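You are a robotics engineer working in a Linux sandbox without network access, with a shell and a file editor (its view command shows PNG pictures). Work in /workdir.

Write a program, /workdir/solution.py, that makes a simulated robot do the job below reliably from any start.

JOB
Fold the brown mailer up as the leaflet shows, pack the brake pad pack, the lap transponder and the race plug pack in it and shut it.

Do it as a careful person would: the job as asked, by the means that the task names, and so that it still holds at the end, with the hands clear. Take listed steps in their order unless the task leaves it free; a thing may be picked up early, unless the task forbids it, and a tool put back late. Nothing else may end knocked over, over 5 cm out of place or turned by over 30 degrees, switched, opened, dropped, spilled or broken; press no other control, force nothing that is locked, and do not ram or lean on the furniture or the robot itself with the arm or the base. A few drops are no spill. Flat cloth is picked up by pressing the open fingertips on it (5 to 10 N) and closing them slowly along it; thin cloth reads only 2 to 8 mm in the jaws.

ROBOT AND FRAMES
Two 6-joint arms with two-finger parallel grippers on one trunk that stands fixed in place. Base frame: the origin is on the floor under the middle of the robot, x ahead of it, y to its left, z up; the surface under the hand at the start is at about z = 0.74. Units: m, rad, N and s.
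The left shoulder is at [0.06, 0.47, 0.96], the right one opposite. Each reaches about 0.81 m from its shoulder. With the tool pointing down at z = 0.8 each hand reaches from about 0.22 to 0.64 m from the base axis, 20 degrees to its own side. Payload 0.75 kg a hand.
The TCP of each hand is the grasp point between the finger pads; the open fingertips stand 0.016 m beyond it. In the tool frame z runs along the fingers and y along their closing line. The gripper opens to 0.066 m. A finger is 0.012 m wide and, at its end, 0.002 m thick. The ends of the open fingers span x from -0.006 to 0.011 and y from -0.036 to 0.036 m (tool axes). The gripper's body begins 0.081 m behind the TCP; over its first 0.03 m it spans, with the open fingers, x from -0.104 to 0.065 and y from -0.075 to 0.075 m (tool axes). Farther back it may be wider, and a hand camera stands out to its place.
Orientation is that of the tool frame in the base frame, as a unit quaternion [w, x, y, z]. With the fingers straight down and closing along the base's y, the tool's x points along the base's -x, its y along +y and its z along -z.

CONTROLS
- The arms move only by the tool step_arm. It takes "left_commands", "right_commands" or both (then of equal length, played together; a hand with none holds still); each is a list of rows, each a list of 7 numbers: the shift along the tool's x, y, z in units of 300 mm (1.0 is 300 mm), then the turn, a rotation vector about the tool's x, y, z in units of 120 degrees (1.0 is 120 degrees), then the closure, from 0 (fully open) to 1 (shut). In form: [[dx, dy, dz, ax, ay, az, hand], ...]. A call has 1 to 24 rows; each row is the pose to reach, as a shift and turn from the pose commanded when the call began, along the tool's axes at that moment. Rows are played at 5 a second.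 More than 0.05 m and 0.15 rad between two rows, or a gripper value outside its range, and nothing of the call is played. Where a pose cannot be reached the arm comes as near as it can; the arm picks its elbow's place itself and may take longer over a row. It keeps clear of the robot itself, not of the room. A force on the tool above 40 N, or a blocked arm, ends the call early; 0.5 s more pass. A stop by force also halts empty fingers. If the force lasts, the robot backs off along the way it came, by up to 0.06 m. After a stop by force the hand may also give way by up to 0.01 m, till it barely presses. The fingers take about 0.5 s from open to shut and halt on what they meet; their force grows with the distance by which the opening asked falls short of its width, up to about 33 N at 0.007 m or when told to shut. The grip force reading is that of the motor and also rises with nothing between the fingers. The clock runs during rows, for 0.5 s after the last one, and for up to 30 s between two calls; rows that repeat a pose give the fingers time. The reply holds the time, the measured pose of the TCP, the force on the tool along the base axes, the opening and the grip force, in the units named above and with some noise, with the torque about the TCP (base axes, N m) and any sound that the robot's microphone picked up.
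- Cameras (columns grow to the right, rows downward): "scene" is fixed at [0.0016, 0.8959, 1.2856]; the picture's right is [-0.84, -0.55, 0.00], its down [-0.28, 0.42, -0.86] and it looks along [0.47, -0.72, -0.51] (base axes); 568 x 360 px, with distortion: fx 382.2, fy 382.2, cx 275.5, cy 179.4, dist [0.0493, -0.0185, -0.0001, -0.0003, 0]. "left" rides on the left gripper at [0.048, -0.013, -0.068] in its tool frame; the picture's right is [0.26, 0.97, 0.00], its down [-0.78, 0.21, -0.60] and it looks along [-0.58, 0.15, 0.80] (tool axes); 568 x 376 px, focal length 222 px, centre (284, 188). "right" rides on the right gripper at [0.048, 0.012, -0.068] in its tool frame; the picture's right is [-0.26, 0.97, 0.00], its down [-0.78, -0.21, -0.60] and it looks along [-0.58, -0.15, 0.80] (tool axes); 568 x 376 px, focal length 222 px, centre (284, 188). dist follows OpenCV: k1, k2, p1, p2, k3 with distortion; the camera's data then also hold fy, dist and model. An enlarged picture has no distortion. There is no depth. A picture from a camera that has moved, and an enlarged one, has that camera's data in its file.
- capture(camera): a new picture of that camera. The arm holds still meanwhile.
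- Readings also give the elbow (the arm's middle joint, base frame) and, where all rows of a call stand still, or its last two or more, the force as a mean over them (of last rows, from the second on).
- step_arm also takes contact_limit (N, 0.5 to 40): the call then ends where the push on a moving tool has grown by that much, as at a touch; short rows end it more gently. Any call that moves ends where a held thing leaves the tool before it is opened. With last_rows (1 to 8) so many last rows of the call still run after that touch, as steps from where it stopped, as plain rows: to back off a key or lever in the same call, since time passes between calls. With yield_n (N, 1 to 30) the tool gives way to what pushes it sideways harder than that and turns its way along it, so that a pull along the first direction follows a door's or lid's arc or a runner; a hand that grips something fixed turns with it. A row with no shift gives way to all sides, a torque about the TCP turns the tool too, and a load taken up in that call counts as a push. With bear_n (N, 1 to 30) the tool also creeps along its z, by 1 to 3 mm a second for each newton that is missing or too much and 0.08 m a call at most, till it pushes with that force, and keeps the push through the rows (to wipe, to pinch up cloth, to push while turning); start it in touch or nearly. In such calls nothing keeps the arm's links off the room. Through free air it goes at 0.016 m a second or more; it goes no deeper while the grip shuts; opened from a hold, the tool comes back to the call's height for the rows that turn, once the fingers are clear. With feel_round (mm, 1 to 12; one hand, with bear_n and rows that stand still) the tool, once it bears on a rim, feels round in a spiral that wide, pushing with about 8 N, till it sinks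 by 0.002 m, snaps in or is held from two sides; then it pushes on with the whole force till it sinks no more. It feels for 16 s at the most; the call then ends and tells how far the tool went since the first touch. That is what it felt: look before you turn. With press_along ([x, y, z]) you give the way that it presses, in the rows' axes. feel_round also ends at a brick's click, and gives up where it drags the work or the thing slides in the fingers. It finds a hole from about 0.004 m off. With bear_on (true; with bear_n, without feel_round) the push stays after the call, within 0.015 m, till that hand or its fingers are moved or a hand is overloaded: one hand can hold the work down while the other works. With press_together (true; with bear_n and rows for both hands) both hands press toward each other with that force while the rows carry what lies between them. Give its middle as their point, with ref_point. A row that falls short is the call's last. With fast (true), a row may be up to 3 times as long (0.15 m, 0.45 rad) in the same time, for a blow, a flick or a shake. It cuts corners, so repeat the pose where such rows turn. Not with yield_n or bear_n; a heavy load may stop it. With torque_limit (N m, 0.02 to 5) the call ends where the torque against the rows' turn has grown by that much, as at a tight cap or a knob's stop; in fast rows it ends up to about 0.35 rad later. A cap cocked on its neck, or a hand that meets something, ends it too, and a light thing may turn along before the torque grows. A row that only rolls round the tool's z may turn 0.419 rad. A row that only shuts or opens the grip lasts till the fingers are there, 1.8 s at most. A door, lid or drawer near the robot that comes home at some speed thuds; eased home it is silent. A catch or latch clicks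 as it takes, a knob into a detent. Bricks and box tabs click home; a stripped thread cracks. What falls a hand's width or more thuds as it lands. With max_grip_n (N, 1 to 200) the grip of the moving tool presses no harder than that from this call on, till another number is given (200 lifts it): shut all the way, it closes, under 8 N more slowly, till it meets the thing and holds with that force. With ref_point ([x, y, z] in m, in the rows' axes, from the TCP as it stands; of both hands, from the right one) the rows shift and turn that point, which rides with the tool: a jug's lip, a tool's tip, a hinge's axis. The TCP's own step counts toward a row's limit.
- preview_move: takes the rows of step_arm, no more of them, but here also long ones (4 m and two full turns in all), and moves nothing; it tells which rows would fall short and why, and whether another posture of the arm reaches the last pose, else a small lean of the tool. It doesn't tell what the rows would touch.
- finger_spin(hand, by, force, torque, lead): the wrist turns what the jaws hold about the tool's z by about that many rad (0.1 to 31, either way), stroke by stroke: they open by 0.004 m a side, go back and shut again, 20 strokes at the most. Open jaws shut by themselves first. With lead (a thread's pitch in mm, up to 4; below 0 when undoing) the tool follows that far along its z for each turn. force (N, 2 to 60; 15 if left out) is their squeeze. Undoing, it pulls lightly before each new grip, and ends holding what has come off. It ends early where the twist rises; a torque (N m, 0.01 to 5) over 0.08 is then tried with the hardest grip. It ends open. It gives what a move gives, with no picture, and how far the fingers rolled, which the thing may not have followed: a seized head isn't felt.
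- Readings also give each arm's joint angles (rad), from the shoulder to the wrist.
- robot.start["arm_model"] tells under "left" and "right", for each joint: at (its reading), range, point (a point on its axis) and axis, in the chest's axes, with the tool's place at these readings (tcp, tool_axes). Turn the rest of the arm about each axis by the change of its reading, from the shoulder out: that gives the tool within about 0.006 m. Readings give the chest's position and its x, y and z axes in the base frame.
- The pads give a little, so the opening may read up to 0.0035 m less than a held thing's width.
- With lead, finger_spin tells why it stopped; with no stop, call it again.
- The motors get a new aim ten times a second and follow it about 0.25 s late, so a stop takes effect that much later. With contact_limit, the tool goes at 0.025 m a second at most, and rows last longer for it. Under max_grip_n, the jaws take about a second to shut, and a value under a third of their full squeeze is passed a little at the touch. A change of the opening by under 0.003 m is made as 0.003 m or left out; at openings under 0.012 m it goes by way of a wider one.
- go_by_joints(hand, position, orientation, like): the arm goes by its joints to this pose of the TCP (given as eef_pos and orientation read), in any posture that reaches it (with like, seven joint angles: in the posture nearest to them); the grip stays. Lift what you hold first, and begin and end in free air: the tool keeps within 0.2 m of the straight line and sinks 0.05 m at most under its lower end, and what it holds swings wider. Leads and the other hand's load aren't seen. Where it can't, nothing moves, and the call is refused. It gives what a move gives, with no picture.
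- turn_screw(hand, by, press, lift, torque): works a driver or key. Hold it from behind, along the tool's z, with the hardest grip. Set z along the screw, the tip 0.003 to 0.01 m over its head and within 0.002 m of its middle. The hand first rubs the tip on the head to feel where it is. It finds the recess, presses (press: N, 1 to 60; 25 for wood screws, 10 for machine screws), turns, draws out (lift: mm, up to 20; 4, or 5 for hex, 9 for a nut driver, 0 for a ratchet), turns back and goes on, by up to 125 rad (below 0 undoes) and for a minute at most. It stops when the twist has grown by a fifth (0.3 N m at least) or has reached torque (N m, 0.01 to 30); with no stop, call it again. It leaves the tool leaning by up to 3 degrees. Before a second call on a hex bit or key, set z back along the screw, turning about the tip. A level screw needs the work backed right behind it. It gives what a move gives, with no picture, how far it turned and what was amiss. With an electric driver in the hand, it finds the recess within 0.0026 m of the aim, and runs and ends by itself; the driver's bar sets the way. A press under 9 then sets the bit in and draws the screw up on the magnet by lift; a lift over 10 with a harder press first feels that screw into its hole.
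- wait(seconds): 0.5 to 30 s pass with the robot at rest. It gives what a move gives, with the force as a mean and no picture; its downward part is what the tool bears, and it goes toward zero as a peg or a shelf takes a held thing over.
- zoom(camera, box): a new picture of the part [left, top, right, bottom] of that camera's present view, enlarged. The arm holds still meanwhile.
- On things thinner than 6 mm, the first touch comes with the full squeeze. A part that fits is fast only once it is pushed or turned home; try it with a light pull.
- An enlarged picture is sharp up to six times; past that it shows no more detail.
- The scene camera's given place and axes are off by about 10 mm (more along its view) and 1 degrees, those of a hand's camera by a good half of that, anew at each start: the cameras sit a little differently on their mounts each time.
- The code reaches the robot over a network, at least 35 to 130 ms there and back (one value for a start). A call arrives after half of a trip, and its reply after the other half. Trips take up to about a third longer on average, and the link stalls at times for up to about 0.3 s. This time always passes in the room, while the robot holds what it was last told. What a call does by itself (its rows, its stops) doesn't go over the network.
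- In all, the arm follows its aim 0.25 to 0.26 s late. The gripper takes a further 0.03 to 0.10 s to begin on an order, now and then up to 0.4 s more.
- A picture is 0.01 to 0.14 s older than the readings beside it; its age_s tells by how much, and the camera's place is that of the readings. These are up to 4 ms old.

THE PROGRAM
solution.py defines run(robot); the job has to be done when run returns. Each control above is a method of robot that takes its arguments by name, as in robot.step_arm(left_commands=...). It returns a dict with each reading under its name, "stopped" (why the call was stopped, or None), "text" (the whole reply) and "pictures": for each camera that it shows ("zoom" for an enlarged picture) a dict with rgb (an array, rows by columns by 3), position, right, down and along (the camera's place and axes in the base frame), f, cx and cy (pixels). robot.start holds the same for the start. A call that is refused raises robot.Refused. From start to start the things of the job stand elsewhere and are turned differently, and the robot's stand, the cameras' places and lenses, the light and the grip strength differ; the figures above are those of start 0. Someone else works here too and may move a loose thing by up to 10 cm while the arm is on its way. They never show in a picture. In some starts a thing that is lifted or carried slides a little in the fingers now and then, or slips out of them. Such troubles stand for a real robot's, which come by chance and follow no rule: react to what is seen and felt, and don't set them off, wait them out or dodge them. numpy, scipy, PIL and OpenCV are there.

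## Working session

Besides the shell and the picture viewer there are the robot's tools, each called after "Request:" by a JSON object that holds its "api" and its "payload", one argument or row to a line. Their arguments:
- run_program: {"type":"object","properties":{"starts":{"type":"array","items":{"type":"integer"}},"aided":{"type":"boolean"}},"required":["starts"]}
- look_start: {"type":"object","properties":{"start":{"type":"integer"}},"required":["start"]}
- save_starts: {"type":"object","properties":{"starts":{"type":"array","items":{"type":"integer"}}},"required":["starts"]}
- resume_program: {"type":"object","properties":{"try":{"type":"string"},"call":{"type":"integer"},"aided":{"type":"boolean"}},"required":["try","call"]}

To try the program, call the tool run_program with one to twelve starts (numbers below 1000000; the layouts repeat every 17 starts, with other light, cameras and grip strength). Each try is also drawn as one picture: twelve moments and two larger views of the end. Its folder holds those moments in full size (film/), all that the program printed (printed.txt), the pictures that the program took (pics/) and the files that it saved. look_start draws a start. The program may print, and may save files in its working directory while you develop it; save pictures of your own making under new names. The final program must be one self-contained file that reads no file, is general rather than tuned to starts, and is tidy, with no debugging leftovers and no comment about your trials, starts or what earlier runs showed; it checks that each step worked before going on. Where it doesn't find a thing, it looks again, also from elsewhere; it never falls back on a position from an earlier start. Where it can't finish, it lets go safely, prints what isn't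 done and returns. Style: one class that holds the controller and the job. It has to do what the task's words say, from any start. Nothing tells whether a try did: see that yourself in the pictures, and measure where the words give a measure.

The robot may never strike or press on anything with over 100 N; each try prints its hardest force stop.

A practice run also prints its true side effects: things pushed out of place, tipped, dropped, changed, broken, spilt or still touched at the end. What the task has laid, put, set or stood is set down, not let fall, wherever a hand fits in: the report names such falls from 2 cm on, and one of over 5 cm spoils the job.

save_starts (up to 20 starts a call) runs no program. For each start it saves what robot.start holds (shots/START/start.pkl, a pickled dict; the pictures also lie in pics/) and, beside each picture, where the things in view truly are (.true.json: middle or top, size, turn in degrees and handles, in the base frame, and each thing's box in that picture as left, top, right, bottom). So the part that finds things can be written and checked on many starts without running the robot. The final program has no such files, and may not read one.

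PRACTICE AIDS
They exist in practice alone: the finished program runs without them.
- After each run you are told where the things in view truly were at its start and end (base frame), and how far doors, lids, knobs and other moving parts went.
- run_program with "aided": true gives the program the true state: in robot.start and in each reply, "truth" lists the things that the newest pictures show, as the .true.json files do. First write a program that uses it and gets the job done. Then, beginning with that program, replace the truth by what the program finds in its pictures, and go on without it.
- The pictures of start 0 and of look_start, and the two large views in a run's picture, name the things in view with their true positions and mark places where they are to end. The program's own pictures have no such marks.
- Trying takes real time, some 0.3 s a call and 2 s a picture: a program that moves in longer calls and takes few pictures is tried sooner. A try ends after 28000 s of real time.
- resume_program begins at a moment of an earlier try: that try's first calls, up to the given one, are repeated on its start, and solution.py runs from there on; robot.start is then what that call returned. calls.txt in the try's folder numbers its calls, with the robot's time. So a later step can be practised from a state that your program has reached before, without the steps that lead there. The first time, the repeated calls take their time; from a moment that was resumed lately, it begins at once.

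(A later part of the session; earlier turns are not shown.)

```bash
cd /workdir; cat dev/p5_things.py
```

```text
    # ---------------------------------------------------------------- the things to pack

    @staticmethod
    def thing_colour(name, image):
        r, g, b = np.moveaxis(image + 2.0, -1, 0)
        red, blue = np.log(r / g), np.log(b / g)
        if name == BRAKE:
            return (red > 0.36) & (blue > -0.4 * red) & (r > 35)
        if name == TRANSPONDER:
            return (blue > 0.2) & (blue > -0.45 * red) & (red < -0.14) & (b > 40)
        return (abs(red - 0.1) < 0.22) & (g > 50) & ((blue < np.interp(g, [60, 110], [-0.9, -0.58])) | (blue < -0.25 - 3.5 * np.maximum(red, 0)))

    def find_thing(self, name, view):
        """The best fit of a thing's box to its colour in a picture: how well it fills the box, and its x, y and yaw."""
        own = self.thing_colour(name, view["image"]) & ~self.finger_mask(view, 0.0)
        card, table = self.colours(view["image"])
        patches = cv2.morphologyEx(own.astype(np.uint8), cv2.MORPH_OPEN, cv2.getStructuringElement(cv2.MORPH_CROSS, (3, 3)))
        glare = 2 * int(0.02 * view["f"] / max(view["at"][2] - TABLE, 0.08)) + 1
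        _, labels, stats, middles = cv2.connectedComponentsWithStats(
            cv2.morphologyEx(patches, cv2.MORPH_CLOSE, np.ones((glare, glare), np.uint8)))
        best = 0.0, None
        for k in 1 + np.argsort(-stats[1:, cv2.CC_STAT_AREA])[:4]:
            x, y, _ = unproject(view, middles[k], TABLE + 0.012)
            if stats[k, cv2.CC_STAT_AREA] < 25 or not (0.15 < x < 0.9 and abs(y) < 0.8):
                continue
            blob = cv2.fillConvexPoly(np.zeros(own.shape, np.uint8), cv2.convexHull(cv2.findNonZero(np.uint8(labels == k))), 1)
            row_sums = np.pad(np.where(own, 1.0, np.where(blob, 0.6, -1.0 * (card | table))), 1).cumsum(1)

            def fill(place):
                return covered(row_sums, project(view, corners(name, place))[0])

            first = max((np.array([x, y, yaw]) for yaw in np.radians(np.arange(0, 180, 15))), key=lambda p: fill(p)[0])
            place = minimize(lambda p: -fill(p)[0], first, method="Nelder-Mead", options=dict(
                initial_simplex=first + np.diag([0.008, 0.008, 0.2, 0])[:, :3], xatol=2e-4, fatol=0.5)).x
            inside, area = fill(place)
            best = max(best, (inside / max(area, blob.sum()), place), key=lambda fit: fit[0])
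        return best

    def locate(self, name, views=()):
        """Finds a thing in these pictures, or else in new ones from more and more places."""
        spots = [(hand, x, y) for x, y in ((0.42, 0.33), (0.3, 0.4), (0.52, 0.22), (0.3, 0.18), (0.5, 0.5)) for hand in HANDS]
        for spot in [None, "scene"] + spots:
            if spot == "scene":
                views = [self.look(camera) for camera in ("scene", *HANDS)]
            elif spot:
                self.jump(spot[0], [spot[1], -SIDE[spot[0]] * spot[2], 0.99], lean(0, 12 * (spot[1] > 0.35)), ELBOW_UP)
                views = [self.look(spot[0]), self.look("scene")]
            fill, place = max((self.find_thing(name, view) for view in views), key=lambda fit: fit[0], default=(0, None))
            if fill > 0.6:
                self.things[name] = place
                return place
        raise Stuck("the %s was not found" % name)

    def hand_clear(self, tip, axes, gap):
        """Whether a hand at this pose keeps off the robot's platform, the leaflet and the mailer's walls."""
        body = tip + BODY @ axes.T
        leaflet = room(self.leaflet_room, body[:, :2] - np.outer(body[:, 2] - TABLE, [0.4, 0]))
        card = self.folded(self.state())[2]
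        x, y, back = ((card[card[:, 2] > TABLE + 0.01] - tip) @ axes * [1000, 1000, -1000]).T
        touch = (back > -3) & (np.abs(y) < np.interp(back, [0, 51, 97], [gap * 500 + 3, gap * 500 + 28, 78])) \
            & (x > np.interp(back, [0, 51, 85, 92], [-8, -25, -29, -110])) & (x < np.interp(back, [0, 51, 70, 76], [7, 22, 25, 64]))
        return np.maximum(body[:, 0] - PLATFORM[0], body[:, 2] - PLATFORM[1]).min() > 0.008 and leaflet.min() > 0.01 and not touch.any()

    def in_box(self, name):
        return np.all(np.abs(self.local(corners(name, self.things[name]))[:, :2]) < [86, 59])

    def grip_place(self, name, place):
        return np.r_[place[:2], TABLE + THINGS[name][2] - 0.0095]

    def grasp_pose(self, name):
        """The hand, tool axes, opening and joint angles above it with which a thing is taken across its width."""
        place, width = self.things[name], THINGS[name][1]
        tip = self.grip_place(name, place)
        tilts = [tilt for tilt in np.radians([0, 5, -5, 10, -10, 15, -15, 20, -20]) if abs(np.sin(tilt)) * width < 0.0095]
        for gap, slant, tilt, hand, yaw in product((min(width + 0.024, FULL_OPEN), width + 0.008)[int(self.in_box(name)):], (23, 12, 35), tilts,
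                                                   sorted(HANDS, key=lambda h: SIDE[h] * place[1]), (place[2], place[2] + np.pi)):
            axes = turn(rz(yaw)[:, 0] * tilt) @ lean(np.degrees(yaw), slant, 180)
            path = [self.joints_for(hand, tip + UP * height, axes, ELBOW_UP) for height in (0, 0.05, 0.1)]
            if all(q is not None and abs(q[5]) < 2.95 and 0.35 < q[4] < 2.1 and q[1] < 1.15 for q in path) \
                    and all(self.hand_clear(tip + UP * height, axes, gap) for height in (0, 0.05, 0.1)):
                return hand, axes, gap, path[-1]
        raise Stuck("the %s lies out of reach" % name)

    def pick(self, name):
        """Takes a thing up and returns the hand that holds it."""
        for _ in range(6):
            hand, axes, gap, q = self.grasp_pose(name)
            tip, hover = self.grip_place(name, self.things[name]), 0.035
            if self.locked:
                self.jump(hand, self.spot(hand, *LOADING) + 0.02 * UP, axes, q)
            if self.locked and abs(self.local(tip)[0]) < 200:
                self.move(hand, tip + 0.1 * UP)
                hover = 0.062
            else:
                self.jump(hand, tip + 0.1 * UP, axes, q)
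            self.move(hand, tip + hover * UP, gap=FULL_OPEN, speed=0.08, free=True)
            self.settle(hand, 0.0015)
            view = self.look(hand)
            fill, place = self.find_thing(name, view)
            self.keep("pick", [view])
            print("pick", name, hand, round(fill, 2), None if place is None else (place - self.things[name]).round(3))
            if fill > 0.5:
                moved, turned = place[:2] - tip[:2], wrap(2 * (place[2] - self.things[name][2])) / 2
                self.things[name] = place
                if np.linalg.norm(moved) < 0.02 and abs(turned) < 0.15 and self.grasp(hand, name, tip + [*moved, 0], rz(turned) @ axes, gap):
                    return hand
            self.withdraw(hand)
            if fill < 0.6:
                self.locate(name)
        raise Stuck("the %s could not be picked up" % name)

    def grasp(self, hand, name, tip, axes, gap):
        """Shuts the fingers lightly on a thing and lifts it a little; tells whether it is held."""
        self.play(**{hand: self.route(hand, [dict(tip=np.r_[tip[:2], self.goal[hand][0][2] - 0.005], axes=axes, gap=gap, speed=0.04),
                                             dict(), dict(), dict(tip=tip, speed=0.05)])})
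        self.grip(hand, 0, squeeze=14, rows=7)
        self.move(hand, tip + 0.02 * UP, speed=0.06)
        self.where("lifted", hand)
        if self.holds(hand, name):
            self.carried = hand, name
        else:
            self.grip(hand, gap)
        return bool(self.carried)

    def withdraw(self, hand):
        """Takes an empty hand up and to its place beside the mailer."""
        if hand in self.adrift:
            self.jump(hand, *self.tip(hand))
        tip = self.goal[hand][0]
        self.play(**{hand: self.route(hand, [dict(tip=np.r_[tip[:2], max(tip[2], TABLE + 0.105)]), dict(gap=FULL_OPEN)])})
        if not self.locked:
            self.jump(hand, [0.36, -SIDE[hand] * 0.28, 0.92], lean(SIDE[hand] * 50, 10), ELBOW_UP)
            return
        if abs(self.local(tip)[0]) < 200:
            self.move(hand, self.spot(hand, *LOADING))
        self.hop(hand, np.add(LOADING, [0, 0, 60]), PARK[1])
        self.park(hand)

    def holds(self, hand, name):
        return abs(self.reading[hand + "_gripper_width"] - THINGS[name][1]) < 0.005

    def carry(self, name, set_down, *arguments):
        """Picks a thing up and has it set down; if it slips on the way, it is looked for and taken up again."""
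        for _ in range(5):
            hand = self.pick(name)
            try:
                views = [set_down(hand, name, *arguments)]
            except Slipped:
                print("SLIPPED", name, self.robot.n, self.local(self.tip(hand)[0]).round(0))
                self.carried, views = None, []
                self.wait(1)
            else:
                self.withdraw(hand)
                self.locate(name, views)
                return
            self.jump(hand, *self.tip(hand))
            self.move(hand, np.r_[self.goal[hand][0][:2], TABLE + 0.105])
            self.grip(hand, FULL_OPEN)
            views = [self.look(hand)]
            self.withdraw(hand)
            self.locate(name, views)
        raise Stuck("the %s slipped again and again" % name)

    def release(self, hand, gap):
        self.carried = None
        self.grip(hand, gap, rows=4)

    def make_room(self, way):
        """Sets aside the things that lie where the mailer is to slide or be folded; tells whether there were any."""
        rim = blank_edges(10.0)[0] * 1.07
        swept = np.vstack([placed(place, rim) for place in way[1:]] + [placed(place, WORK_AREA) for place in (way[-1], BENCH)])
        area = cv2.convexHull(np.float32(swept))
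        for count in range(8):
            names = [name for name, place in self.things.items() if overlap(area, name, place) > -0.002]
            if not names:
                return count > 0
            self.carry(max(names, key=lambda name: abs(self.things[name][1])), self.set_aside, area)
        raise Stuck("the things could not be set aside")

    def set_aside(self, hand, name, area):
        """Sets a carried thing down on the nearest free spot outside an area, and looks at it there."""
        here = self.things[name]
        spots = [np.array([x, -SIDE[hand] * y, yaw]) for x in np.arange(0.27, 0.56, 0.02) for y in np.arange(0.26, 0.6, 0.02)
                 for yaw in here[2] + np.radians([0, 40, -40, 80])]
        spots = (spot for spot in sorted(spots, key=lambda spot: np.linalg.norm((spot - here) * [1, 1, 0.05]))
                 if overlap(area, name, spot) < -0.02 and room(self.table_room, corners(name, spot)[:, :2]).min() > 0.03
                 and all(np.linalg.norm((spot - place)[:2]) > 0.11 for other, place in self.things.items() if other != name))
        for spot in spots:
            tip, axes = self.grip_place(name, spot), rz(spot[2] - here[2]) @ self.level(hand)
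            rows = self.route(hand, [dict(tip=self.goal[hand][0] + 0.015 * UP), dict(tip=tip + 0.035 * UP, axes=axes, speed=0.1),
                                     dict(tip=tip + 0.008 * UP, speed=0.06), dict(tip=tip - 0.001 * UP, speed=0.02)])
            if self.hand_clear(tip, axes, FULL_OPEN) and self.reachable(hand, rows + self.line(hand, tip + 0.1 * UP, start=rows[-1])):
                print("aside", name, spot.round(3))
                self.play(**{hand: rows})
                self.release(hand, THINGS[name][1] + 0.022)
                self.play(**{hand: self.route(hand, [dict(tip=tip + 0.03 * UP), dict(tip=tip + 0.095 * UP, gap=FULL_OPEN)])})
                return self.look(hand)
        raise Stuck("there is no room for the %s" % name)

    def level(self, hand):
        """The hand's axes, rolled about the carried thing's length so that the jaws close level."""
        axes = self.goal[hand][1]
        return turn(unit(np.cross(UP, axes[:, 1])) * np.arcsin(axes[2, 1])) @ axes

    def reachable(self, hand, rows):
        q = self.joints(hand)
        for tip, axes, *_ in rows:
            q = self.joints_for(hand, tip, axes, q)
            if q is None or abs(q[4]) < 0.3 or abs(q[5]) >= ROLL_STOP:
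                return False
        return True

    def shift_in_hand(self, hand, name, level):
        """How far a carried thing's middle lies along its length from the fingertips, in millimetres."""
        view = self.look(hand)
        self.keep("held", [view])
        (tcp, tool), tip = view["tool"], self.grip_place(name, BENCH)
        rest, change = tip - level @ TIP, level @ tool.T
        fill, place = self.find_thing(name, dict(view, at=rest + change @ (view["at"] - tcp), axes=change @ view["axes"], tool=(rest, level)))
        print("   in hand %.2f" % fill, None if place is None else (place - BENCH).round(3))
        return (place[:2] - tip[:2]) @ self.towards(hand, 0, 1000, 0)[:2] if fill > 0.5 else 0.0

    def put_in(self, hand, name):
        """Sets a carried thing down on the floor of the box; beside a side wall it is tipped a little, so that the fingers fit."""
        (u, slant), (_, width, height) = LAYOUT[name], 1000 * np.array(THINGS[name])
        slants = (0, np.degrees(np.arccos(-self.level(hand)[2, 2])), -90)
        self.move(hand, self.goal[hand][0] + 0.07 * UP)
        if abs(self.local(self.goal[hand][0])[0]) < 200:
            self.move(hand, self.spot(hand, *LOADING))
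        self.hop(hand, LOADING, slants)
        tipped, edge, level = ry(np.radians(-slant)), np.array([np.sign(slant) * width / 2, 0, 0]), self.tool(hand, *slants)
        axes = self.frame()[1] @ tipped @ self.frame()[1].T @ level
        u, _, w = [u, 0, CARD] - edge + tipped @ (edge + [0, 0, height - 10.5])
        self.play(free=True, **{hand: self.route(hand, [dict(tip=self.spot(hand, 150, -25, 100)), dict(tip=self.at(u - 0.6 * slant, -3, 95), axes=axes)])})
        self.settle(hand)
        v = np.clip(3.5 - self.shift_in_hand(hand, name, level), -8, 15)
        self.play(**{hand: self.route(hand, [dict(tip=self.at(u - 0.5 * slant, v - 3, 80), speed=0.05), dict(tip=self.at(u - 0.1 * slant, v - 2, w + 14), speed=0.08),
                                             dict(tip=self.at(u, v, w + 6), speed=0.03), dict(tip=self.at(u, v, w), speed=0.02)])})
        self.where("down", hand)
        self.release(hand, (width + 7) / 1000)
        self.play(**{hand: self.route(hand, [dict(tip=self.goal[hand][0] - 0.025 * axes[:, 2], speed=0.05),
                                             dict(tip=self.at(0, -8, 72), axes=level), dict(gap=FULL_OPEN), dict(), dict()])})
        self.packed(name, hand)
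        return self.look(hand)

    def pack(self, name):
        self.until(lambda: self.in_box(name), self.carry, name, self.put_in)
        self.observe()
```

```bash
cd /workdir; cat dev/p6_fold.py
```

```text
    # ---------------------------------------------------------------- front and back walls

    def start_front(self, hand):
        """Lifts the blank's front edge, gets a finger under it and breaks the front crease over that finger."""
        other, front = OTHER[hand], self.towards(hand, 0, -1, 0)
        lifter, holder = self.tool(hand, 0, 7, 0), self.tool(other, 39, 0, 0)
        self.play(**{other: self.line(other, self.spot(other, 15, 92, 60), holder, 0.03),
                     hand: self.line(hand, self.spot(hand, 10, -78, 60), lifter, FULL_OPEN)})
        self.hold(other, 0, 92, holder, 0.03)
        self.base = "back"
        self.observe("back")
        for angle, force in ((42, 11), (46, 13), (50, 14), (50, 15)):
            if self.angles["back"] > 11.5:
                break
            self.raise_edge(hand, "front", (0, -103.7), (0, 1), lifter, "back", angle, 15, force)
            self.observe("back")
        if self.angles["back"] < 7:
            raise Stuck("the front edge did not come up")
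        axes, point = self.tool(hand, 0, 23, 0), (22, -104)
        under = self.against(hand, "front", point, axes, FULL_OPEN, front) - 0.002 * UP
        self.play(**{hand: self.route(hand, [dict(tip=under + 0.012 * front + 0.008 * UP, axes=axes, speed=0.06),
                                             dict(tip=under, speed=0.03)])})
        self.lift_off(other, 45)
        bend = np.degrees(np.arcsin(min(self.local(under + self.toe(axes, FULL_OPEN, front))[2] / 48, 0.8)))
        holder = self.tool(other, 41, 0, 0)
        floor = self.spot(other, 34, 17, CARD) - self.toe(holder, 0.036)
        self.play(**{other: self.route(other, [dict(tip=floor + 0.045 * UP, axes=holder, gap=0.036),
                                               dict(tip=floor + 0.018 * UP, speed=0.07)])})
        self.say("under", cams=(hand,))
        self.base = "floor"
        self.angles["front"] = bend
        first = (bend, (22, -101), (0, 23, 0), FULL_OPEN, 4)
        bent, push = self.against(hand, "front", first[1], axes, FULL_OPEN, front), self.facing(hand, "front", (0, 1, 4))
        ramp = np.linspace(0.1, 1, 10)
        self.play(**{hand: [(under + (bent - under) * s, axes, 0.0, push * s) for s in ramp],
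                     other: [(floor + 0.018 * UP * max(1 - 1.5 * s, 0), holder, self.closure[other], -UP * 28 * s) for s in ramp]})
        self.observe("front")
        high = (72, (22, -100), (18, 20, 0), FULL_OPEN, 3)
        self.braced(hand, self.sweep(hand, "front", "front", [first, high], front, 4), 28)
        self.wait(5)
        self.say("72", cams=(hand,))
        self.braced(hand, self.sweep(hand, "front", "front", [high, (32, (22, -101), (12, 21, 0), FULL_OPEN, 0)], front, 7))
        self.angles["front"] = 38
        self.lift_off(other, 15)

    def fold_front(self, hand, angle=152):
        """Folds the half raised front wall far enough over that it springs back to upright."""
        other, front = OTHER[hand], self.towards(hand, 0, -1, 0)
        self.hold(other, 33, 39, self.tool(other, 33, 0, 0), 0.025, height=15)
        self.observe("front")
        point = (22, -100)
        stops = [(32, (22, -101), (12, 21, 0), FULL_OPEN, 0), (70, point, (16, 25, 2), 0.06, 4), (100, point, (16, 31, 12), 0.04, 4.5),
                 (125, point, (16, 35, 18), 0.028, 5), (angle, point, (16, 38, 23), 0.018, 5)]
        self.braced(hand, self.sweep(hand, "front", "front", stops[:4], front))
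        self.braced(hand, self.sweep(hand, "front", "front", stops[3:], front, 2), 21)
        self.wait(6)
        self.say("front over", cams=(hand,))
        back = [(*stop[:4], stop[4] * share) for stop, share in zip(stops[:0:-1], (1, 0.7, 0.2, 0))]
        self.braced(hand, self.sweep(hand, "front", "front", back, front, 7), 21)
        self.angles.update({"front": 87, "left front ear": -12, "right front ear": -12})
        self.move(hand, self.goal[hand][0] + self.towards(hand, 0.02, 0, 0.05))
        self.lift_off(other, 80)
        self.park(*HANDS)
        self.observe("front", "back", "left front ear", "right front ear")

    def start_back(self, hand):
        """Raises the back wall part of the way, with a finger under a wing and the lid as a lever."""
        other, wing, point, finger = OTHER[hand], hand + " wing", (113, 180), self.towards(hand, 1, 1, 0)
        holder = self.tool(other, 28, 0, 0)
        self.play(**{hand: self.line(hand, self.spot(hand, 150, 140, 100), self.tool(hand, 30, 0, 45), FULL_OPEN),
                     other: self.line(other, self.spot(other, 20, -10, 90), holder, 0.02)})
        self.hold(other, 0, -13, holder, 0.02)
        self.observe("back")
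        now = max(self.angles["back"] - 3, 2)
        stops = [(now, point, (43, 0, 90), FULL_OPEN, 0), (now + 9, point, (43, 0, 85), FULL_OPEN, 1),
                 (max(now + 10, 35), point, (46, 0, 60), FULL_OPEN, 1.5), (76, point, (52, 0, 15), FULL_OPEN, 1.5)]
        rows = self.sweep(hand, wing, "back", stops, finger, 3)
        rows = [(np.maximum(tip, [-1, -1, TABLE + 0.002 - self.toe(axes, FULL_OPEN)[2]]), axes, *rest) for tip, axes, *rest in rows]
        self.come(hand, rows[0], (32, 0, 35), (26, 0, 3), speed=0.04)
        self.braced(hand, rows)
        self.wait(5)
        self.say("72", cams=(hand,))
        self.braced(hand, self.sweep(hand, wing, "back", [stops[-1], (25, point, (46, 0, 60), FULL_OPEN, 0)], finger))
        self.angles["back"] = 33
        self.move(hand, self.goal[hand][0] + self.towards(hand, 0.075, 0, 0.015))
        self.lift_off(other, 75)

    def fold_back(self, hand, angle=151):
        """Folds the half raised back wall far enough over that it springs back to upright."""
        other, high, above = OTHER[hand], (55, 0, 0), (22, 0, 0)
        holder = self.tool(other, 32, 0, 0)
        self.move(other, self.spot(other, 190, 15, 65), holder, 0.06)
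        self.hold(other, 193, 15, holder, 0.06)
        self.observe("back")
        now = self.angles["back"]
        lever = [(now - 4, (58, 234), (53, 8, 0), 0, 0), (now + 8, (58, 234), (53, 6, 0), 0, 0.7), (max(now + 10, 76), (58, 232), high, 0, 1), (120, (50, 230), (45, -10, 0), 0, 1),
                 (140, (30, 224), above, 0, 1)]
        slide = [(140, (30, 210), above, 0, 1), (angle - 6, (20, 150), above, 0, 2.5), (angle - 1, (10, 120), above, 0, 4)]
        press = [(angle - 1, (10, 112), above, 0, 4), (angle, (10, 106), above, 0, 7)]
        rows = self.sweep(hand, "tuck", "back", lever, step=4)
        self.come(hand, rows[0], (85, 0, 25), (30, 0, 5))
        self.braced(hand, rows + self.sweep(hand, "lid", "back", slide) + self.sweep(hand, "back", "back", press))
        self.wait(6)
        self.say("back over", cams=(hand, other))
        self.braced(hand, self.sweep(hand, "lid", "back", slide[::-1]) + self.sweep(hand, "tuck", "back", lever[:1:-1]))
        self.angles.update(back=87, lid=5)
        self.move(hand, self.goal[hand][0] + self.towards(hand, 0.1, 0, 0.01))
        self.lift_off(other, 60)
        self.park(*HANDS)
        self.observe("back", "lid", "front")

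    # ---------------------------------------------------------------- ears and side walls

    def fold_ear(self, hand, wall, angle):
        """Pushes an ear in, low down, where the push does not lean its wall."""
        name, (sign, heights, slants) = "%s %s ear" % (hand, wall), EAR_PUSH[wall]
        points, now = [(121, sign * (54 + height)) for height in heights], self.angles[name]
        stops = [(now - 13, points[0], slants[0], 0, 0), (now + 8, points[0], slants[0], 0, 1.5),
                 (90, points[1], slants[1], 0, 1.7), (angle, points[2], slants[2], 0, 2)]
        if wall == "back":
            self.hop(hand, ASIDE, slants[0])
        rows = self.sweep(hand, name, name, stops, step=6)
        self.come(hand, rows[0], (70, 0, 65), (30, 0, 15))
        self.braced(hand, rows)
        self.wait(6)
        self.say(name + " over", cams=(hand,))
        self.braced(hand, self.sweep(hand, name, name, [stops[-1], (76, points[1], slants[1], 0, 0)], step=8))
        self.angles[name] = 92
        self.play(**{hand: self.route(hand, [dict(tip=self.goal[hand][0] + self.towards(hand, 0.06, 0, 0.04)),
                                             dict(tip=self.spot(hand, *ASIDE), gap=FULL_OPEN)])})
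        self.hop(hand, *PARK)
        self.observe(name, wall)

    def right_wall(self, hand, wall):
        """Pushes the front or back wall upright again."""
        now = self.angles[wall]
        if wall == "front":
            rows = self.sweep(hand, wall, wall, [(now - 16, (55, -97), (25, 5, 0), 0, 0), (92, (55, -97), (25, 5, 0), 0, 1)])
            self.come(hand, rows[0], (30, 0, 50))
        else:
            rows = self.sweep(hand, hand + " wing", wall, [(now - 9, (112, 176), (55, 0, 0), 0, 0),
                                                           (88.5 - 0.55 * self.angles["lid"], (112, 176), (55, 0, 0), 0, 0.3)], step=2)
            self.come(hand, rows[0], (70, -40, 20), (45, 0, 10))
        self.braced(hand, rows + rows[-1:] + rows[::-2])
        self.angles[wall] = 86
        self.move(hand, self.goal[hand][0] + self.towards(hand, 0.06, 0, 0.06 if wall == "front" else 0.01))
        self.park(hand)
        self.observe(wall)

    def fold_ears(self, hand):
        other = OTHER[hand]
        holder = self.tool(other, 32, 0, 0)
        self.move(other, self.spot(other, 175, 0, 70), holder, 0.06)
        self.hold(other, 162, 0, holder, 0.06)
        self.observe()
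        self.fold_ear(hand, "front", 156)
        self.fold_ear(hand, "back", 158)
        for wall in ("front", "back"):
            if self.angles[wall] < 83:
                self.right_wall(hand, wall)
        self.lift_off(other, 60)
        self.park(other)

    def start_side(self, hand):
        """Lifts the edge of a side flap, wedges a finger under it and breaks its first crease."""
        creases, out = [hand + name for name in (" outer", " top", " inner")], self.towards(hand, 1, 0, 0)
        inner = creases[2]
        self.raise_edge(hand, inner, (210.5, -8), (-1, 0), self.tool(hand, 15, 0, 90), inner, 47, 12, 13)
        self.angles[inner] = 8
        self.move(hand, self.goal[hand][0] + 0.02 * UP)
        self.observe(inner)
        slant = (45, 0, 90)
        axes = self.tool(hand, *slant)
        toe = self.toe(axes, FULL_OPEN, out)
        self.play(**{hand: self.route(hand, [dict(tip=self.spot(hand, 222, -6, 25) - toe, axes=axes),
                                             dict(tip=self.spot(hand, 220, -6, 6) - toe, speed=0.06),
                                             dict(tip=self.spot(hand, 219, -6, 2) - toe, speed=0.025),
                                             dict(tip=self.spot(hand, 203, -6, 2) - toe, speed=0.03, push=-2 * out)])})
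        self.say("under", cams=(hand,))
        stops = [((1, 1, 7), (201, -6), slant, FULL_OPEN, 1), ((10, 6, 15), (197, -6), slant, FULL_OPEN, 1.4),
                 ((48, 6, 18), (194, -6), slant, FULL_OPEN, 1.4)]
        self.braced(hand, self.sweep(hand, inner, creases, stops, out))
        self.wait(2)
        self.say("48", cams=(hand,))
        self.braced(hand, self.sweep(hand, inner, creases, [stops[-1], ((12, 0, 5), (196, -6), slant, FULL_OPEN, 0)], out, 8))
        self.angles.update(zip(creases, (20, 2, 8)))
        self.move(hand, self.goal[hand][0] + 0.04 * out)
        self.observe(creases[0], inner)

    def roll_side(self, hand):
        """Rolls a side wall over the ears, pinches it together and pushes its tabs into their slots."""
        other, out = OTHER[hand], self.towards(hand, 1, 0, 0)
        creases = [hand + name for name in (" outer", " top", " inner")]
        inner, now, above = creases[2], np.array([self.angles[name] for name in creases]), (-6, 12, -90)
        over = ((90, 62, 23), (187, -6), (38, 11, -31), 0, 3.5)
        rows = self.sweep(hand, inner, creases, [(now - [8, 0, 0], (197, -6), (43, 0, 0), 0, 0), ((45, 6, 18), (192, -6), (48, 0, 0), 0, 1.4),
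                                                 ((90, 8, 20), (190, -6), (38, 8, -22), 0, 1.6), over])
        self.come(hand, rows[0], (35, 0, 12))
        self.braced(hand, rows)
        self.say("over", cams=(hand,))
        self.lift_off(other, 10)
        self.play(**{other: self.route(other, [dict(tip=self.spot(other, 50, -12, 72), axes=self.tool(other, 32, 12, -70)),
                                               dict(tip=self.spot(other, 120, -30, 100))])})
        self.park(other)
        self.observe()
        stops = [((90, 65, 23), (192, -6), above, 0, 3.5), ((90, 65, 23), (192, -6), above, FULL_OPEN, 3.5),
                 ((90, 88, 25), (192, -6), above, 0.062, 3.5), ((90, 90, 45), (192, -6), above, 0.042, 3.5),
                 ((90, 90, 62), (198, -6), (-3, 12, -90), 0.032, 2)]
        self.play(**{hand: self.sweep(hand, inner, creases, [over, stops[0]]) + self.sweep(hand, inner, creases, stops[:2], -out)})
        self.play(**{hand: [(*row[:3], row[3] * UP) for row in self.sweep(hand, inner, creases, stops[1:], -out)]})
        self.move(hand, self.spot(hand, 75, -6, 28), self.tool(hand, 0, 12, -90), speed=0.02)
        self.say("eased", cams=(other,))

    def lock_side(self, hand):
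        """Pinches a rolled side wall together and rocks the hand, so that the inner finger drives the tabs into their slots."""
        self.sounds = []
        for attempt in range(5):
            upright, rocked = self.tool(hand, 2 + min(attempt, 2) * 2, 12, -90), self.tool(hand, -13 - attempt, 12, -90)
            self.play(squeeze=200, **{hand: self.route(hand, [dict(tip=self.spot(hand, 89.5 - max(gap, 8) / 2, -6, 28), axes=upright, gap=gap / 1000)
                                                              for gap in (26, 20, 14, 0, 0, 0, 0)[2 * (attempt > 0):]])})
            self.where("pinch", hand)
            if self.reading[hand + "_gripper_width"] > 0.0105:
                self.play(**{hand: self.route(hand, [dict(axes=self.tool(hand, tilt, 12, -90), push=-8 * UP) for tilt in (5, 8, 11, 11)])})
                self.where("freed", hand)
            swing = turn_vector(upright.T @ rocked)
            self.play(**{hand: self.route(hand, [dict(axes=upright @ turn(swing * s), push=-(7 + 2 * attempt) * UP)
                                                 for s in (0, 0.2, 0.4, 0.6, 0.8, 1, 1, 1)])})
            self.where("rocked", hand)
            if self.sounds.count("click") >= 2:
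                break
            self.play(**{hand: self.route(hand, [dict(axes=self.tool(hand, -8, 12, -90), gap=0.013)] * 3)})
        print("   sounds", attempt, self.sounds)
        self.angles.update({hand + " outer": 89.6, hand + " top": 80, hand + " inner": 99.5})
        self.play(**{hand: self.route(hand, [dict(axes=self.tool(hand, -6, 12, -90)), dict(gap=0.03), dict(), dict()])})
        self.move(hand, self.goal[hand][0] - 0.08 * self.goal[hand][1][:, 2])
        self.park(hand)
        self.observe(hand + " outer", hand + " inner")

    def fold_side(self, hand):
        other = OTHER[hand]
        holder = self.tool(other, 10, 18, -86)
        self.play(**{other: self.route(other, [dict(tip=self.spot(other, 60, -35, 110), axes=holder, gap=0),
                                               dict(tip=self.spot(other, 42, -24, 60))])})
        self.hold(other, 33, -8, holder, 0.0)
        self.observe()
        self.start_side(hand)
        self.roll_side(hand)
        self.lock_side(hand)

    # ---------------------------------------------------------------- the lid

    def fold_wings(self, angle=157):
        """Breaks each wing's crease with a pinch, then squeezes both wings far over against each other."""
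        wings, front = [hand + " wing" for hand in HANDS], self.towards("right", 0, -1, 0)
        grips = {hand: (hand + " wing", (92, 172), 27) for hand in HANDS}
        self.play(**{hand: self.line(hand, self.spot(hand, 160, 20, 180), self.tool(hand, 27, 4, 0)) for hand in HANDS})
        self.take(grips)
        self.bend(grips, dict(zip(wings, (0, 100))))
        self.wait(4)
        self.bend(grips, dict(zip(wings, (25, 42))))
        self.bend(grips, dict(zip(wings, (100, 42))))
        self.wait(4)
        self.bend(grips, dict.fromkeys(wings, 48))
        self.leave(*HANDS)
        self.observe(*wings, "lid")
        stops = [(a, (112.3, 176), (58, 4, 0), 0.0055 + 0.035 * np.sin(np.radians(max(a, 55))), force)
                 for a, force in ((32, 0), (50, 1), (65, 2), (90, 3), (115, 3), (135, 3), (angle, 2))]
        rows = {hand: self.sweep(hand, hand + " wing", hand + " wing", stops, front) for hand in HANDS}
        self.play(**{hand: self.route(hand, [dict(tip=tip - 0.05 * axes[:, 2] + 0.025 * UP, axes=axes, gap=0.035),
                                             dict(tip=tip - 0.03 * axes[:, 2]), dict(tip=tip, speed=0.07)])
                     for hand, ((tip, axes, *_), *_) in rows.items()})
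        self.play(**rows)
        self.wait(6)
        self.say("wings over")
        back = [(*stop[:4], 0) for stop in stops[:1:-1]]
        self.play(**{hand: self.sweep(hand, hand + " wing", hand + " wing", back, front, 8) for hand in HANDS})
        self.angles.update(dict.fromkeys(wings, 90))
        self.leave(*HANDS)
        self.park(*HANDS)
        self.observe(*wings, "lid")

    def roof(self, hand, stops):
        """Rows with one fingertip on the lid and one on the tuck.

        A stop is the two angles, the first finger's distance off the lid, the second one's from the tuck's
        crease, and the forces on lid and tuck.
        """
        rows = []
        for first, last in zip(stops[:1] + stops, stops):
            count = int(np.abs(np.subtract(first, last)) @ [1 / 2.5, 1 / 6, 0.3, 0, 0, 0]) + 2
            for lid, tuck, off, reach, on_lid, on_tuck in np.linspace(first, last, count)[1:]:
                self.angles.update(lid=lid, tuck=tuck)
                a, b = self.on(hand, "lid", (8, 190, -off)), self.on(hand, "tuck", (8, 217.3 + reach, 0))
                span = self.local(a) - self.local(b)
                axes = self.tool(hand, 22, np.degrees(np.arctan2(span[2], span[1])), 0)
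                rows.append(((a + b) / 2 - 0.005 * axes[:, 0], axes, max(1 - np.linalg.norm(a - b) / FULL_OPEN, 0),
                             self.facing(hand, "tuck", (0, 0, on_tuck)) + self.facing(hand, "lid", (0, 0, on_lid))))
                self.trace(rows[-1])
        return rows

    def fold_tuck(self, hand):
        """Breaks the tuck flap's crease with a pinch."""
        grips = {hand: ("tuck", (30, 231), 18)}
        self.move(hand, self.spot(hand, 120, 10, 245))
        self.take(grips)
        self.bend(grips, dict(tuck=105, lid=-16))
        self.wait(4)
        self.say("105")
        self.bend(grips, dict(tuck=55, lid=5))
        self.leave(hand)
        self.move(hand, self.spot(hand, 50, -25, 215), gap=FULL_OPEN)
        self.observe("lid", "tuck")

    def bend_lid(self, hand):
        """Breaks the lid's crease from behind, which leads the wings in between the side walls."""
        now = self.angles["lid"]
        stops = [(angle, (12, 203), (32, -6, 0), 0, force) for angle, force in ((now - 6, 0), (now + 8, 2), (62, 3), (24, 0))]
        rows = self.sweep(hand, "lid", "lid", stops[:3], step=3)
        self.come(hand, rows[0], (0, 0, 65))
        self.braced(hand, rows, 22)
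        self.wait(2)
        self.say("lid 62", cams=HANDS)
        self.braced(hand, self.sweep(hand, "lid", "lid", stops[2:]), 22)
        self.angles["lid"] = 32
        self.above_lid(hand)

    def above_lid(self, hand):
        self.play(**{hand: self.route(hand, [dict(), dict(tip=np.r_[self.goal[hand][0][:2], TABLE + 0.185]),
                                             dict(tip=self.spot(hand, 30, -15, 190), axes=self.tool(hand, 22, -14, 0), gap=FULL_OPEN)])})
        self.observe("lid", "tuck")

    def tuck_in(self, hand):
        """Steers the tuck flap in behind the front wall with one finger while the other presses the lid down."""
        lid, tuck = self.angles["lid"], self.angles["tuck"]
        stops = [(lid, min(tuck, 75) - 10, 6, 39, 0, 0), (38, 70, 5, 39, 0, 1.5), (41, 90, 5, 39, 0, 2), (44, 116, 4, 39, 0, 3), (50, 114, 0, 39, 0.5, 2.8),
                 (62, 110, 0, 39, 2, 2.3), (70, 102, 0, 30, 4, 1.5), (78, 90, 0, 19, 4, 0), (80, 20, 0, 22, 4, 0), (91, -15, 0, 22, 6, 0)]
        self.come(hand, self.roof(hand, stops[:1])[0], (0, 5, 35))
        self.angles["back"] = 89
        self.braced(hand, self.roof(hand, stops[:6]), 22)
        self.say("62", cams=HANDS)
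        self.braced(hand, self.roof(hand, stops[5:]), 22)
        self.wait(4)
        self.where("pressed", hand)
        self.angles.update(lid=90, tuck=90)
        self.above_lid(hand)

    def shut(self, hand="right"):
        other = OTHER[hand]
        self.hop(other, (200, -10, 130), (25, -5, 180))
        self.hold(other, 91.5, -22, self.tool(other, 38, 0, 180), 0.044, force=22, w=61)
        self.observe("lid", "tuck")
        self.until(lambda: self.angles["tuck"] > 45, self.fold_tuck, hand)
        self.until(lambda: self.angles["lid"] > 22, self.bend_lid, hand)
        self.until(self.is_shut, self.tuck_in, hand)
        self.lift_off(other, 30)
        self.park(hand)
        self.move(other, self.spot(other, 200, -10, 130))
        self.hop(other, *PARK)
        self.observe("lid")
        if not self.is_shut():
            raise Stuck("the lid has come open again")

    def is_shut(self):
        return self.angles["back"] + self.angles["lid"] > 173 and self.angles["tuck"] > 75
```

```bash
cd /workdir; cat dev/p9_dev.py dev/f2.py dev/build.py dev/ed.py dev/dry.py dev/keep.sh
```

```text
    # dev helpers
    def trouble(self, text):
        print("TROUBLE #%d" % self.robot.n, " | ".join(l for l in text.split("\n") if not l.startswith(("left_", "right_", "chest", "left joints", "right joints"))))
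    def truth(self, reply=None):
        reply = self.seen if reply is None else reply
        return {t["name"].replace("brown mailer ", ""): t for t in reply.get("truth") or []}
    @staticmethod
    def ab(n):
        n = n.replace(" wall", "").replace("lid wing", "wing").replace(" flap", "")
        return "".join(w[0] for w in n.split()).upper() if " " in n else n
    def hands_text(self):
        return " ".join("%s %s/%s" % (h[0], self.local(self.tip(h)[0]).round(0), (self.local(self.tip(h)[0]) - self.local(self.goal[h][0])).round(1)) for h in HANDS if self.tip(h)[0][2] < .9 or np.linalg.norm(self.tip(h)[0] - self.goal[h][0]) > .005)
    def say(self, label="", cams=("left",)):
        if not VERBOSE:
            self.dump(); print("[%s t=%.0f #%d]" % (label, self.reading["time"], self.robot.n), self.hands_text()); return {}
        d = {}; V = []
        for c in cams:
            V.append(self.look(c)); d.update(self.truth())
        s = " ".join("%s=%.1f" % (self.ab(n), t["now"]) for n, t in sorted(d.items()) if "now" in t and abs(t["now"] - self.__dict__.setdefault("told", {}).get(n, 0)) > .6 and not self.told.update({n: t["now"]}))
        m = d.get("brown mailer")
        if m: s += " | M %s %s t%s" % (self.local(np.array(m["centre"])).round(0), round(m["yaw"] - np.degrees(self.place[2]), 1), m["tilt"])
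        self.dump()
        print("[%s t=%.0f #%d]" % (label, self.reading["time"], self.robot.n), s, "|", self.hands_text())
        return d
    def report(self, creases, views, x, sd, q):
        d = {}
        for r in self.replies: d.update(self.truth(r))
        T = {self.ab(n): t["now"] for n, t in d.items() if "now" in t}; self.__dict__.setdefault("told", {}).update({n: t["now"] for n, t in d.items() if "now" in t})
        self.keep("obs:" + ",".join(creases), views, d)
        s = " ".join("%s=%.0f%s" % (self.ab(n), a, "(%.0f)" % T[self.ab(n)] if abs(T.get(self.ab(n), a) - a) > 2 else "") for n, a in zip(PANELS, x[3:])
                     if n in creases or abs(a - self.angles[n]) > 3 or (abs(T.get(self.ab(n), a) - a) > 5 and n not in self.locked))
        m, c = d.get("brown mailer"), self.folded(x)
        e = np.r_[((c[0][0] + c[1][0] @ [0, 0, .0014])[:2] - m["centre"][:2] - self.gauge[:2]) * 1000, np.degrees(wrap(x[2] - self.gauge[2] - np.radians(m["yaw"])))] if m else np.zeros(3)
        print("[obs t=%.0f #%d] q%.2f moved %s%s" % (self.reading["time"], self.robot.n, q, ((x[:3] - self.place) * [1000, 1000, 57.3]).round(0), " ERR%s" % e.round(1) if abs(e).max() > 1.8 else ""), s, "|", self.hands_text())
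        before = self.place, self.angles; self.place, self.angles = x[:3], dict(zip(PANELS, x[3:])); self.dump(); self.place, self.angles = before
    def packed(self, name, hand):
        self.keep("packed " + name, [self.look(hand)]); d = self.truth()
        print("    packed", *["%s %s %.0f t%s;" % (n[:5], self.local(np.array(d[n]["centre"]) + [*self.gauge[:2], 0]).round(0), d[n]["yaw"] - np.degrees(self.place[2]), d[n]["tilt"]) for n in THINGS if n in d and abs(d[n]["centre"][1]) < .15])
    def trace(self, row): pass
    def set_gauge(self):
        m = self.truth().get("brown mailer"); self.gauge = self.place - np.r_[m["centre"][:2], np.radians(m["yaw"])] if m else np.zeros(3)
    def keep(self, label, views, truth=None):
        import pickle
        V = [{k: cv2.imencode(".jpg", np.clip(x, 0, 255).round().astype("u1"), [1, 97, cv2.IMWRITE_JPEG_SAMPLING_FACTOR, cv2.IMWRITE_JPEG_SAMPLING_FACTOR_444])[1] if k == "image" else x for k, x in v.items() if k not in ("hidden", "tone", "card", "region", "edges")} for v in views]
        pickle.dump(dict(label=label, views=V, truth=truth or self.truth(), place=self.place, angles=dict(self.angles), base=self.base, gauge=self.__dict__.get("gauge"), locked=set(self.locked),
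                         hands={h: (*self.tip(h), self.reading[h + "_gripper_width"]) for h in HANDS}), open("o%03d.pkl" % self.robot.n, "wb"))
    def where(self, label, *hands):
        print("  ", label, "#%d" % self.robot.n, " ".join("%s %s/%s g%.1f F%s" % (h[0], self.local(self.tip(h)[0]).round(1), (self.local(self.tip(h)[0]) - self.local(self.goal[h][0])).round(1), self.reading[h + "_gripper_width"] * 1000, (np.array(self.reading[h + "_force"]) @ rz(self.place[2])).round(0)) for h in hands), *[k for k in self.reading if not k.startswith(("left", "right", "chest", "time", "stopped", "text", "pictures", "truth"))])
    def dump(self, name=None):
        import pickle, zlib
        d = {k: v for k, v in self.__dict__.items() if k not in ("robot", "seen", "views", "replies", "send")}
        d["calls"] = self.robot.n; d["reading"] = {k: v for k, v in self.reading.items() if k != "pictures"}
        d["overview"] = dict(self.overview, image=np.zeros(self.overview["image"].shape, "u1"))
        open("s%d.pkl" % self.robot.n, "wb").write(zlib.compress(pickle.dumps(d)))

VERBOSE = False
class Counting:
    def __init__(self, robot, n=0):
        self.r, self.n, self.start, self.Refused = robot, n, robot.start, robot.Refused
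    def __getattr__(self, name):
        def call(**kw):
            self.n += 1
            return getattr(self.r, name)(**kw)
        return call
np.set_printoptions(precision=4, suppress=True, linewidth=200)
def job(s):
    s.begin(); bench=s.choose_bench(); print('place',s.place,'bench',bench-BENCH,{k:v.round(3) for k,v in s.things.items()})
    s.dump()
    s.slide_to(bench); s.make_room([s.place]); s.survey(CLOSE_LOOKS); s.set_gauge(); s.say('ready')
    h='right' if placed(s.place,[0,.2])[1]>-.015 else 'left'
    s.start_front(h); s.fold_front(h); s.start_back(OTHER[h]); s.fold_back(OTHER[h])
    s.slide_to(BENCH)
    for h in HANDS[::-1]: s.fold_ears(h)
    for h in HANDS[::-1]: s.fold_side(h)
    for n in THINGS: s.pack(n)
    s.fold_wings(); s.shut()
def run(robot):
    s=Packer(Counting(robot)); job(s)
"""build.py exp.py [state.pkl [calls]] -> solution.py (dev build)"""
import sys,glob,pickle,base64,zlib
src=''.join(open(f).read() for f in sorted(glob.glob('/workdir/dev/p[0-9]_*.py')))
if len(sys.argv)>2:
    raw=open(sys.argv[2],'rb').read()
    st=pickle.loads(raw if raw[0]==128 else zlib.decompress(raw))
    if len(sys.argv)>3: st['calls']=int(sys.argv[3])
    st['reading']={k:v for k,v in st['reading'].items() if k!='pictures'}
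    if 'scene0' in st:
        import numpy as np
        st['scene0']=dict(st['scene0'],rgb=np.zeros_like(st['scene0']['rgb']))
    src+='\nSTATE=%r\n'%base64.b64encode(zlib.compress(pickle.dumps(st)))
    src+='''
def resumed(robot):
    import pickle,base64,zlib
    s=Packer(robot); s.__dict__.update(pickle.loads(zlib.decompress(base64.b64decode(STATE)))); s.robot=Counting(robot,s.calls)
    if s.overview is None: s.overview=s.view_of('scene',s.scene0)
    return s
'''
if len(sys.argv)>1: src+='\n'+open(sys.argv[1]).read()
open('/workdir/solution.py','w').write(src)
def sub(p,a,b):
    p='/workdir/dev/'+p; s=open(p).read(); assert s.count(a)==1,(p,s.count(a),a); open(p,'w').write(s.replace(a,b))
def method(p,name,new):
    """replace method `name` (up to the next def/section) by `new`"""
    import re
    p='/workdir/dev/'+p; s=open(p).read(); i=s.index('    def %s('%name); m=re.search(r'\n\n    (def |@|# -----)',s[i:])
    j=i+m.start()+1 if m else len(s); open(p,'w').write(s[:i]+new.lstrip('\n')+s[j:])
"""dry.py exp.py x y yaw | dry.py exp.py state.pkl"""
import sys
exec(open('/workdir/dev/lib.py').read()); exec(open('/workdir/dev/geo.py').read()); exec(open(sys.argv[1]).read())
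s=Dry([float(a) for a in sys.argv[2:5]] if len(sys.argv)>4 else (.361,.004,-90))
for h in HANDS: s.jump(h,[.36,-SIDE[h]*.15,.88],lean(SIDE[h]*60,10,SIDE[h]*70))
if len(sys.argv)==3:
    st=load(sys.argv[2]); p=Packer(s.robot); p.__dict__.update(st)
    s.place,s.angles,s.closure,s.goal,s.base=p.place,p.angles,p.closure,p.goal,p.base
    for h in HANDS: s.jump(h,*p.goal[h],near=p.joints(h))
job(s); s.say('end')
pickle.dump(s.film,open('/tmp/film.pkl','wb'))
#!/bin/sh
for d in /workdir/runs/$1_start*; do n=$(basename $d | sed 's/start//'); mkdir -p /workdir/data/$n; cp $d/o*.pkl $d/s*.pkl $d/printed.txt /workdir/data/$n/ 2>/dev/null; done
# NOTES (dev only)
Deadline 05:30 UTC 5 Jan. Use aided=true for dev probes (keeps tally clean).
```

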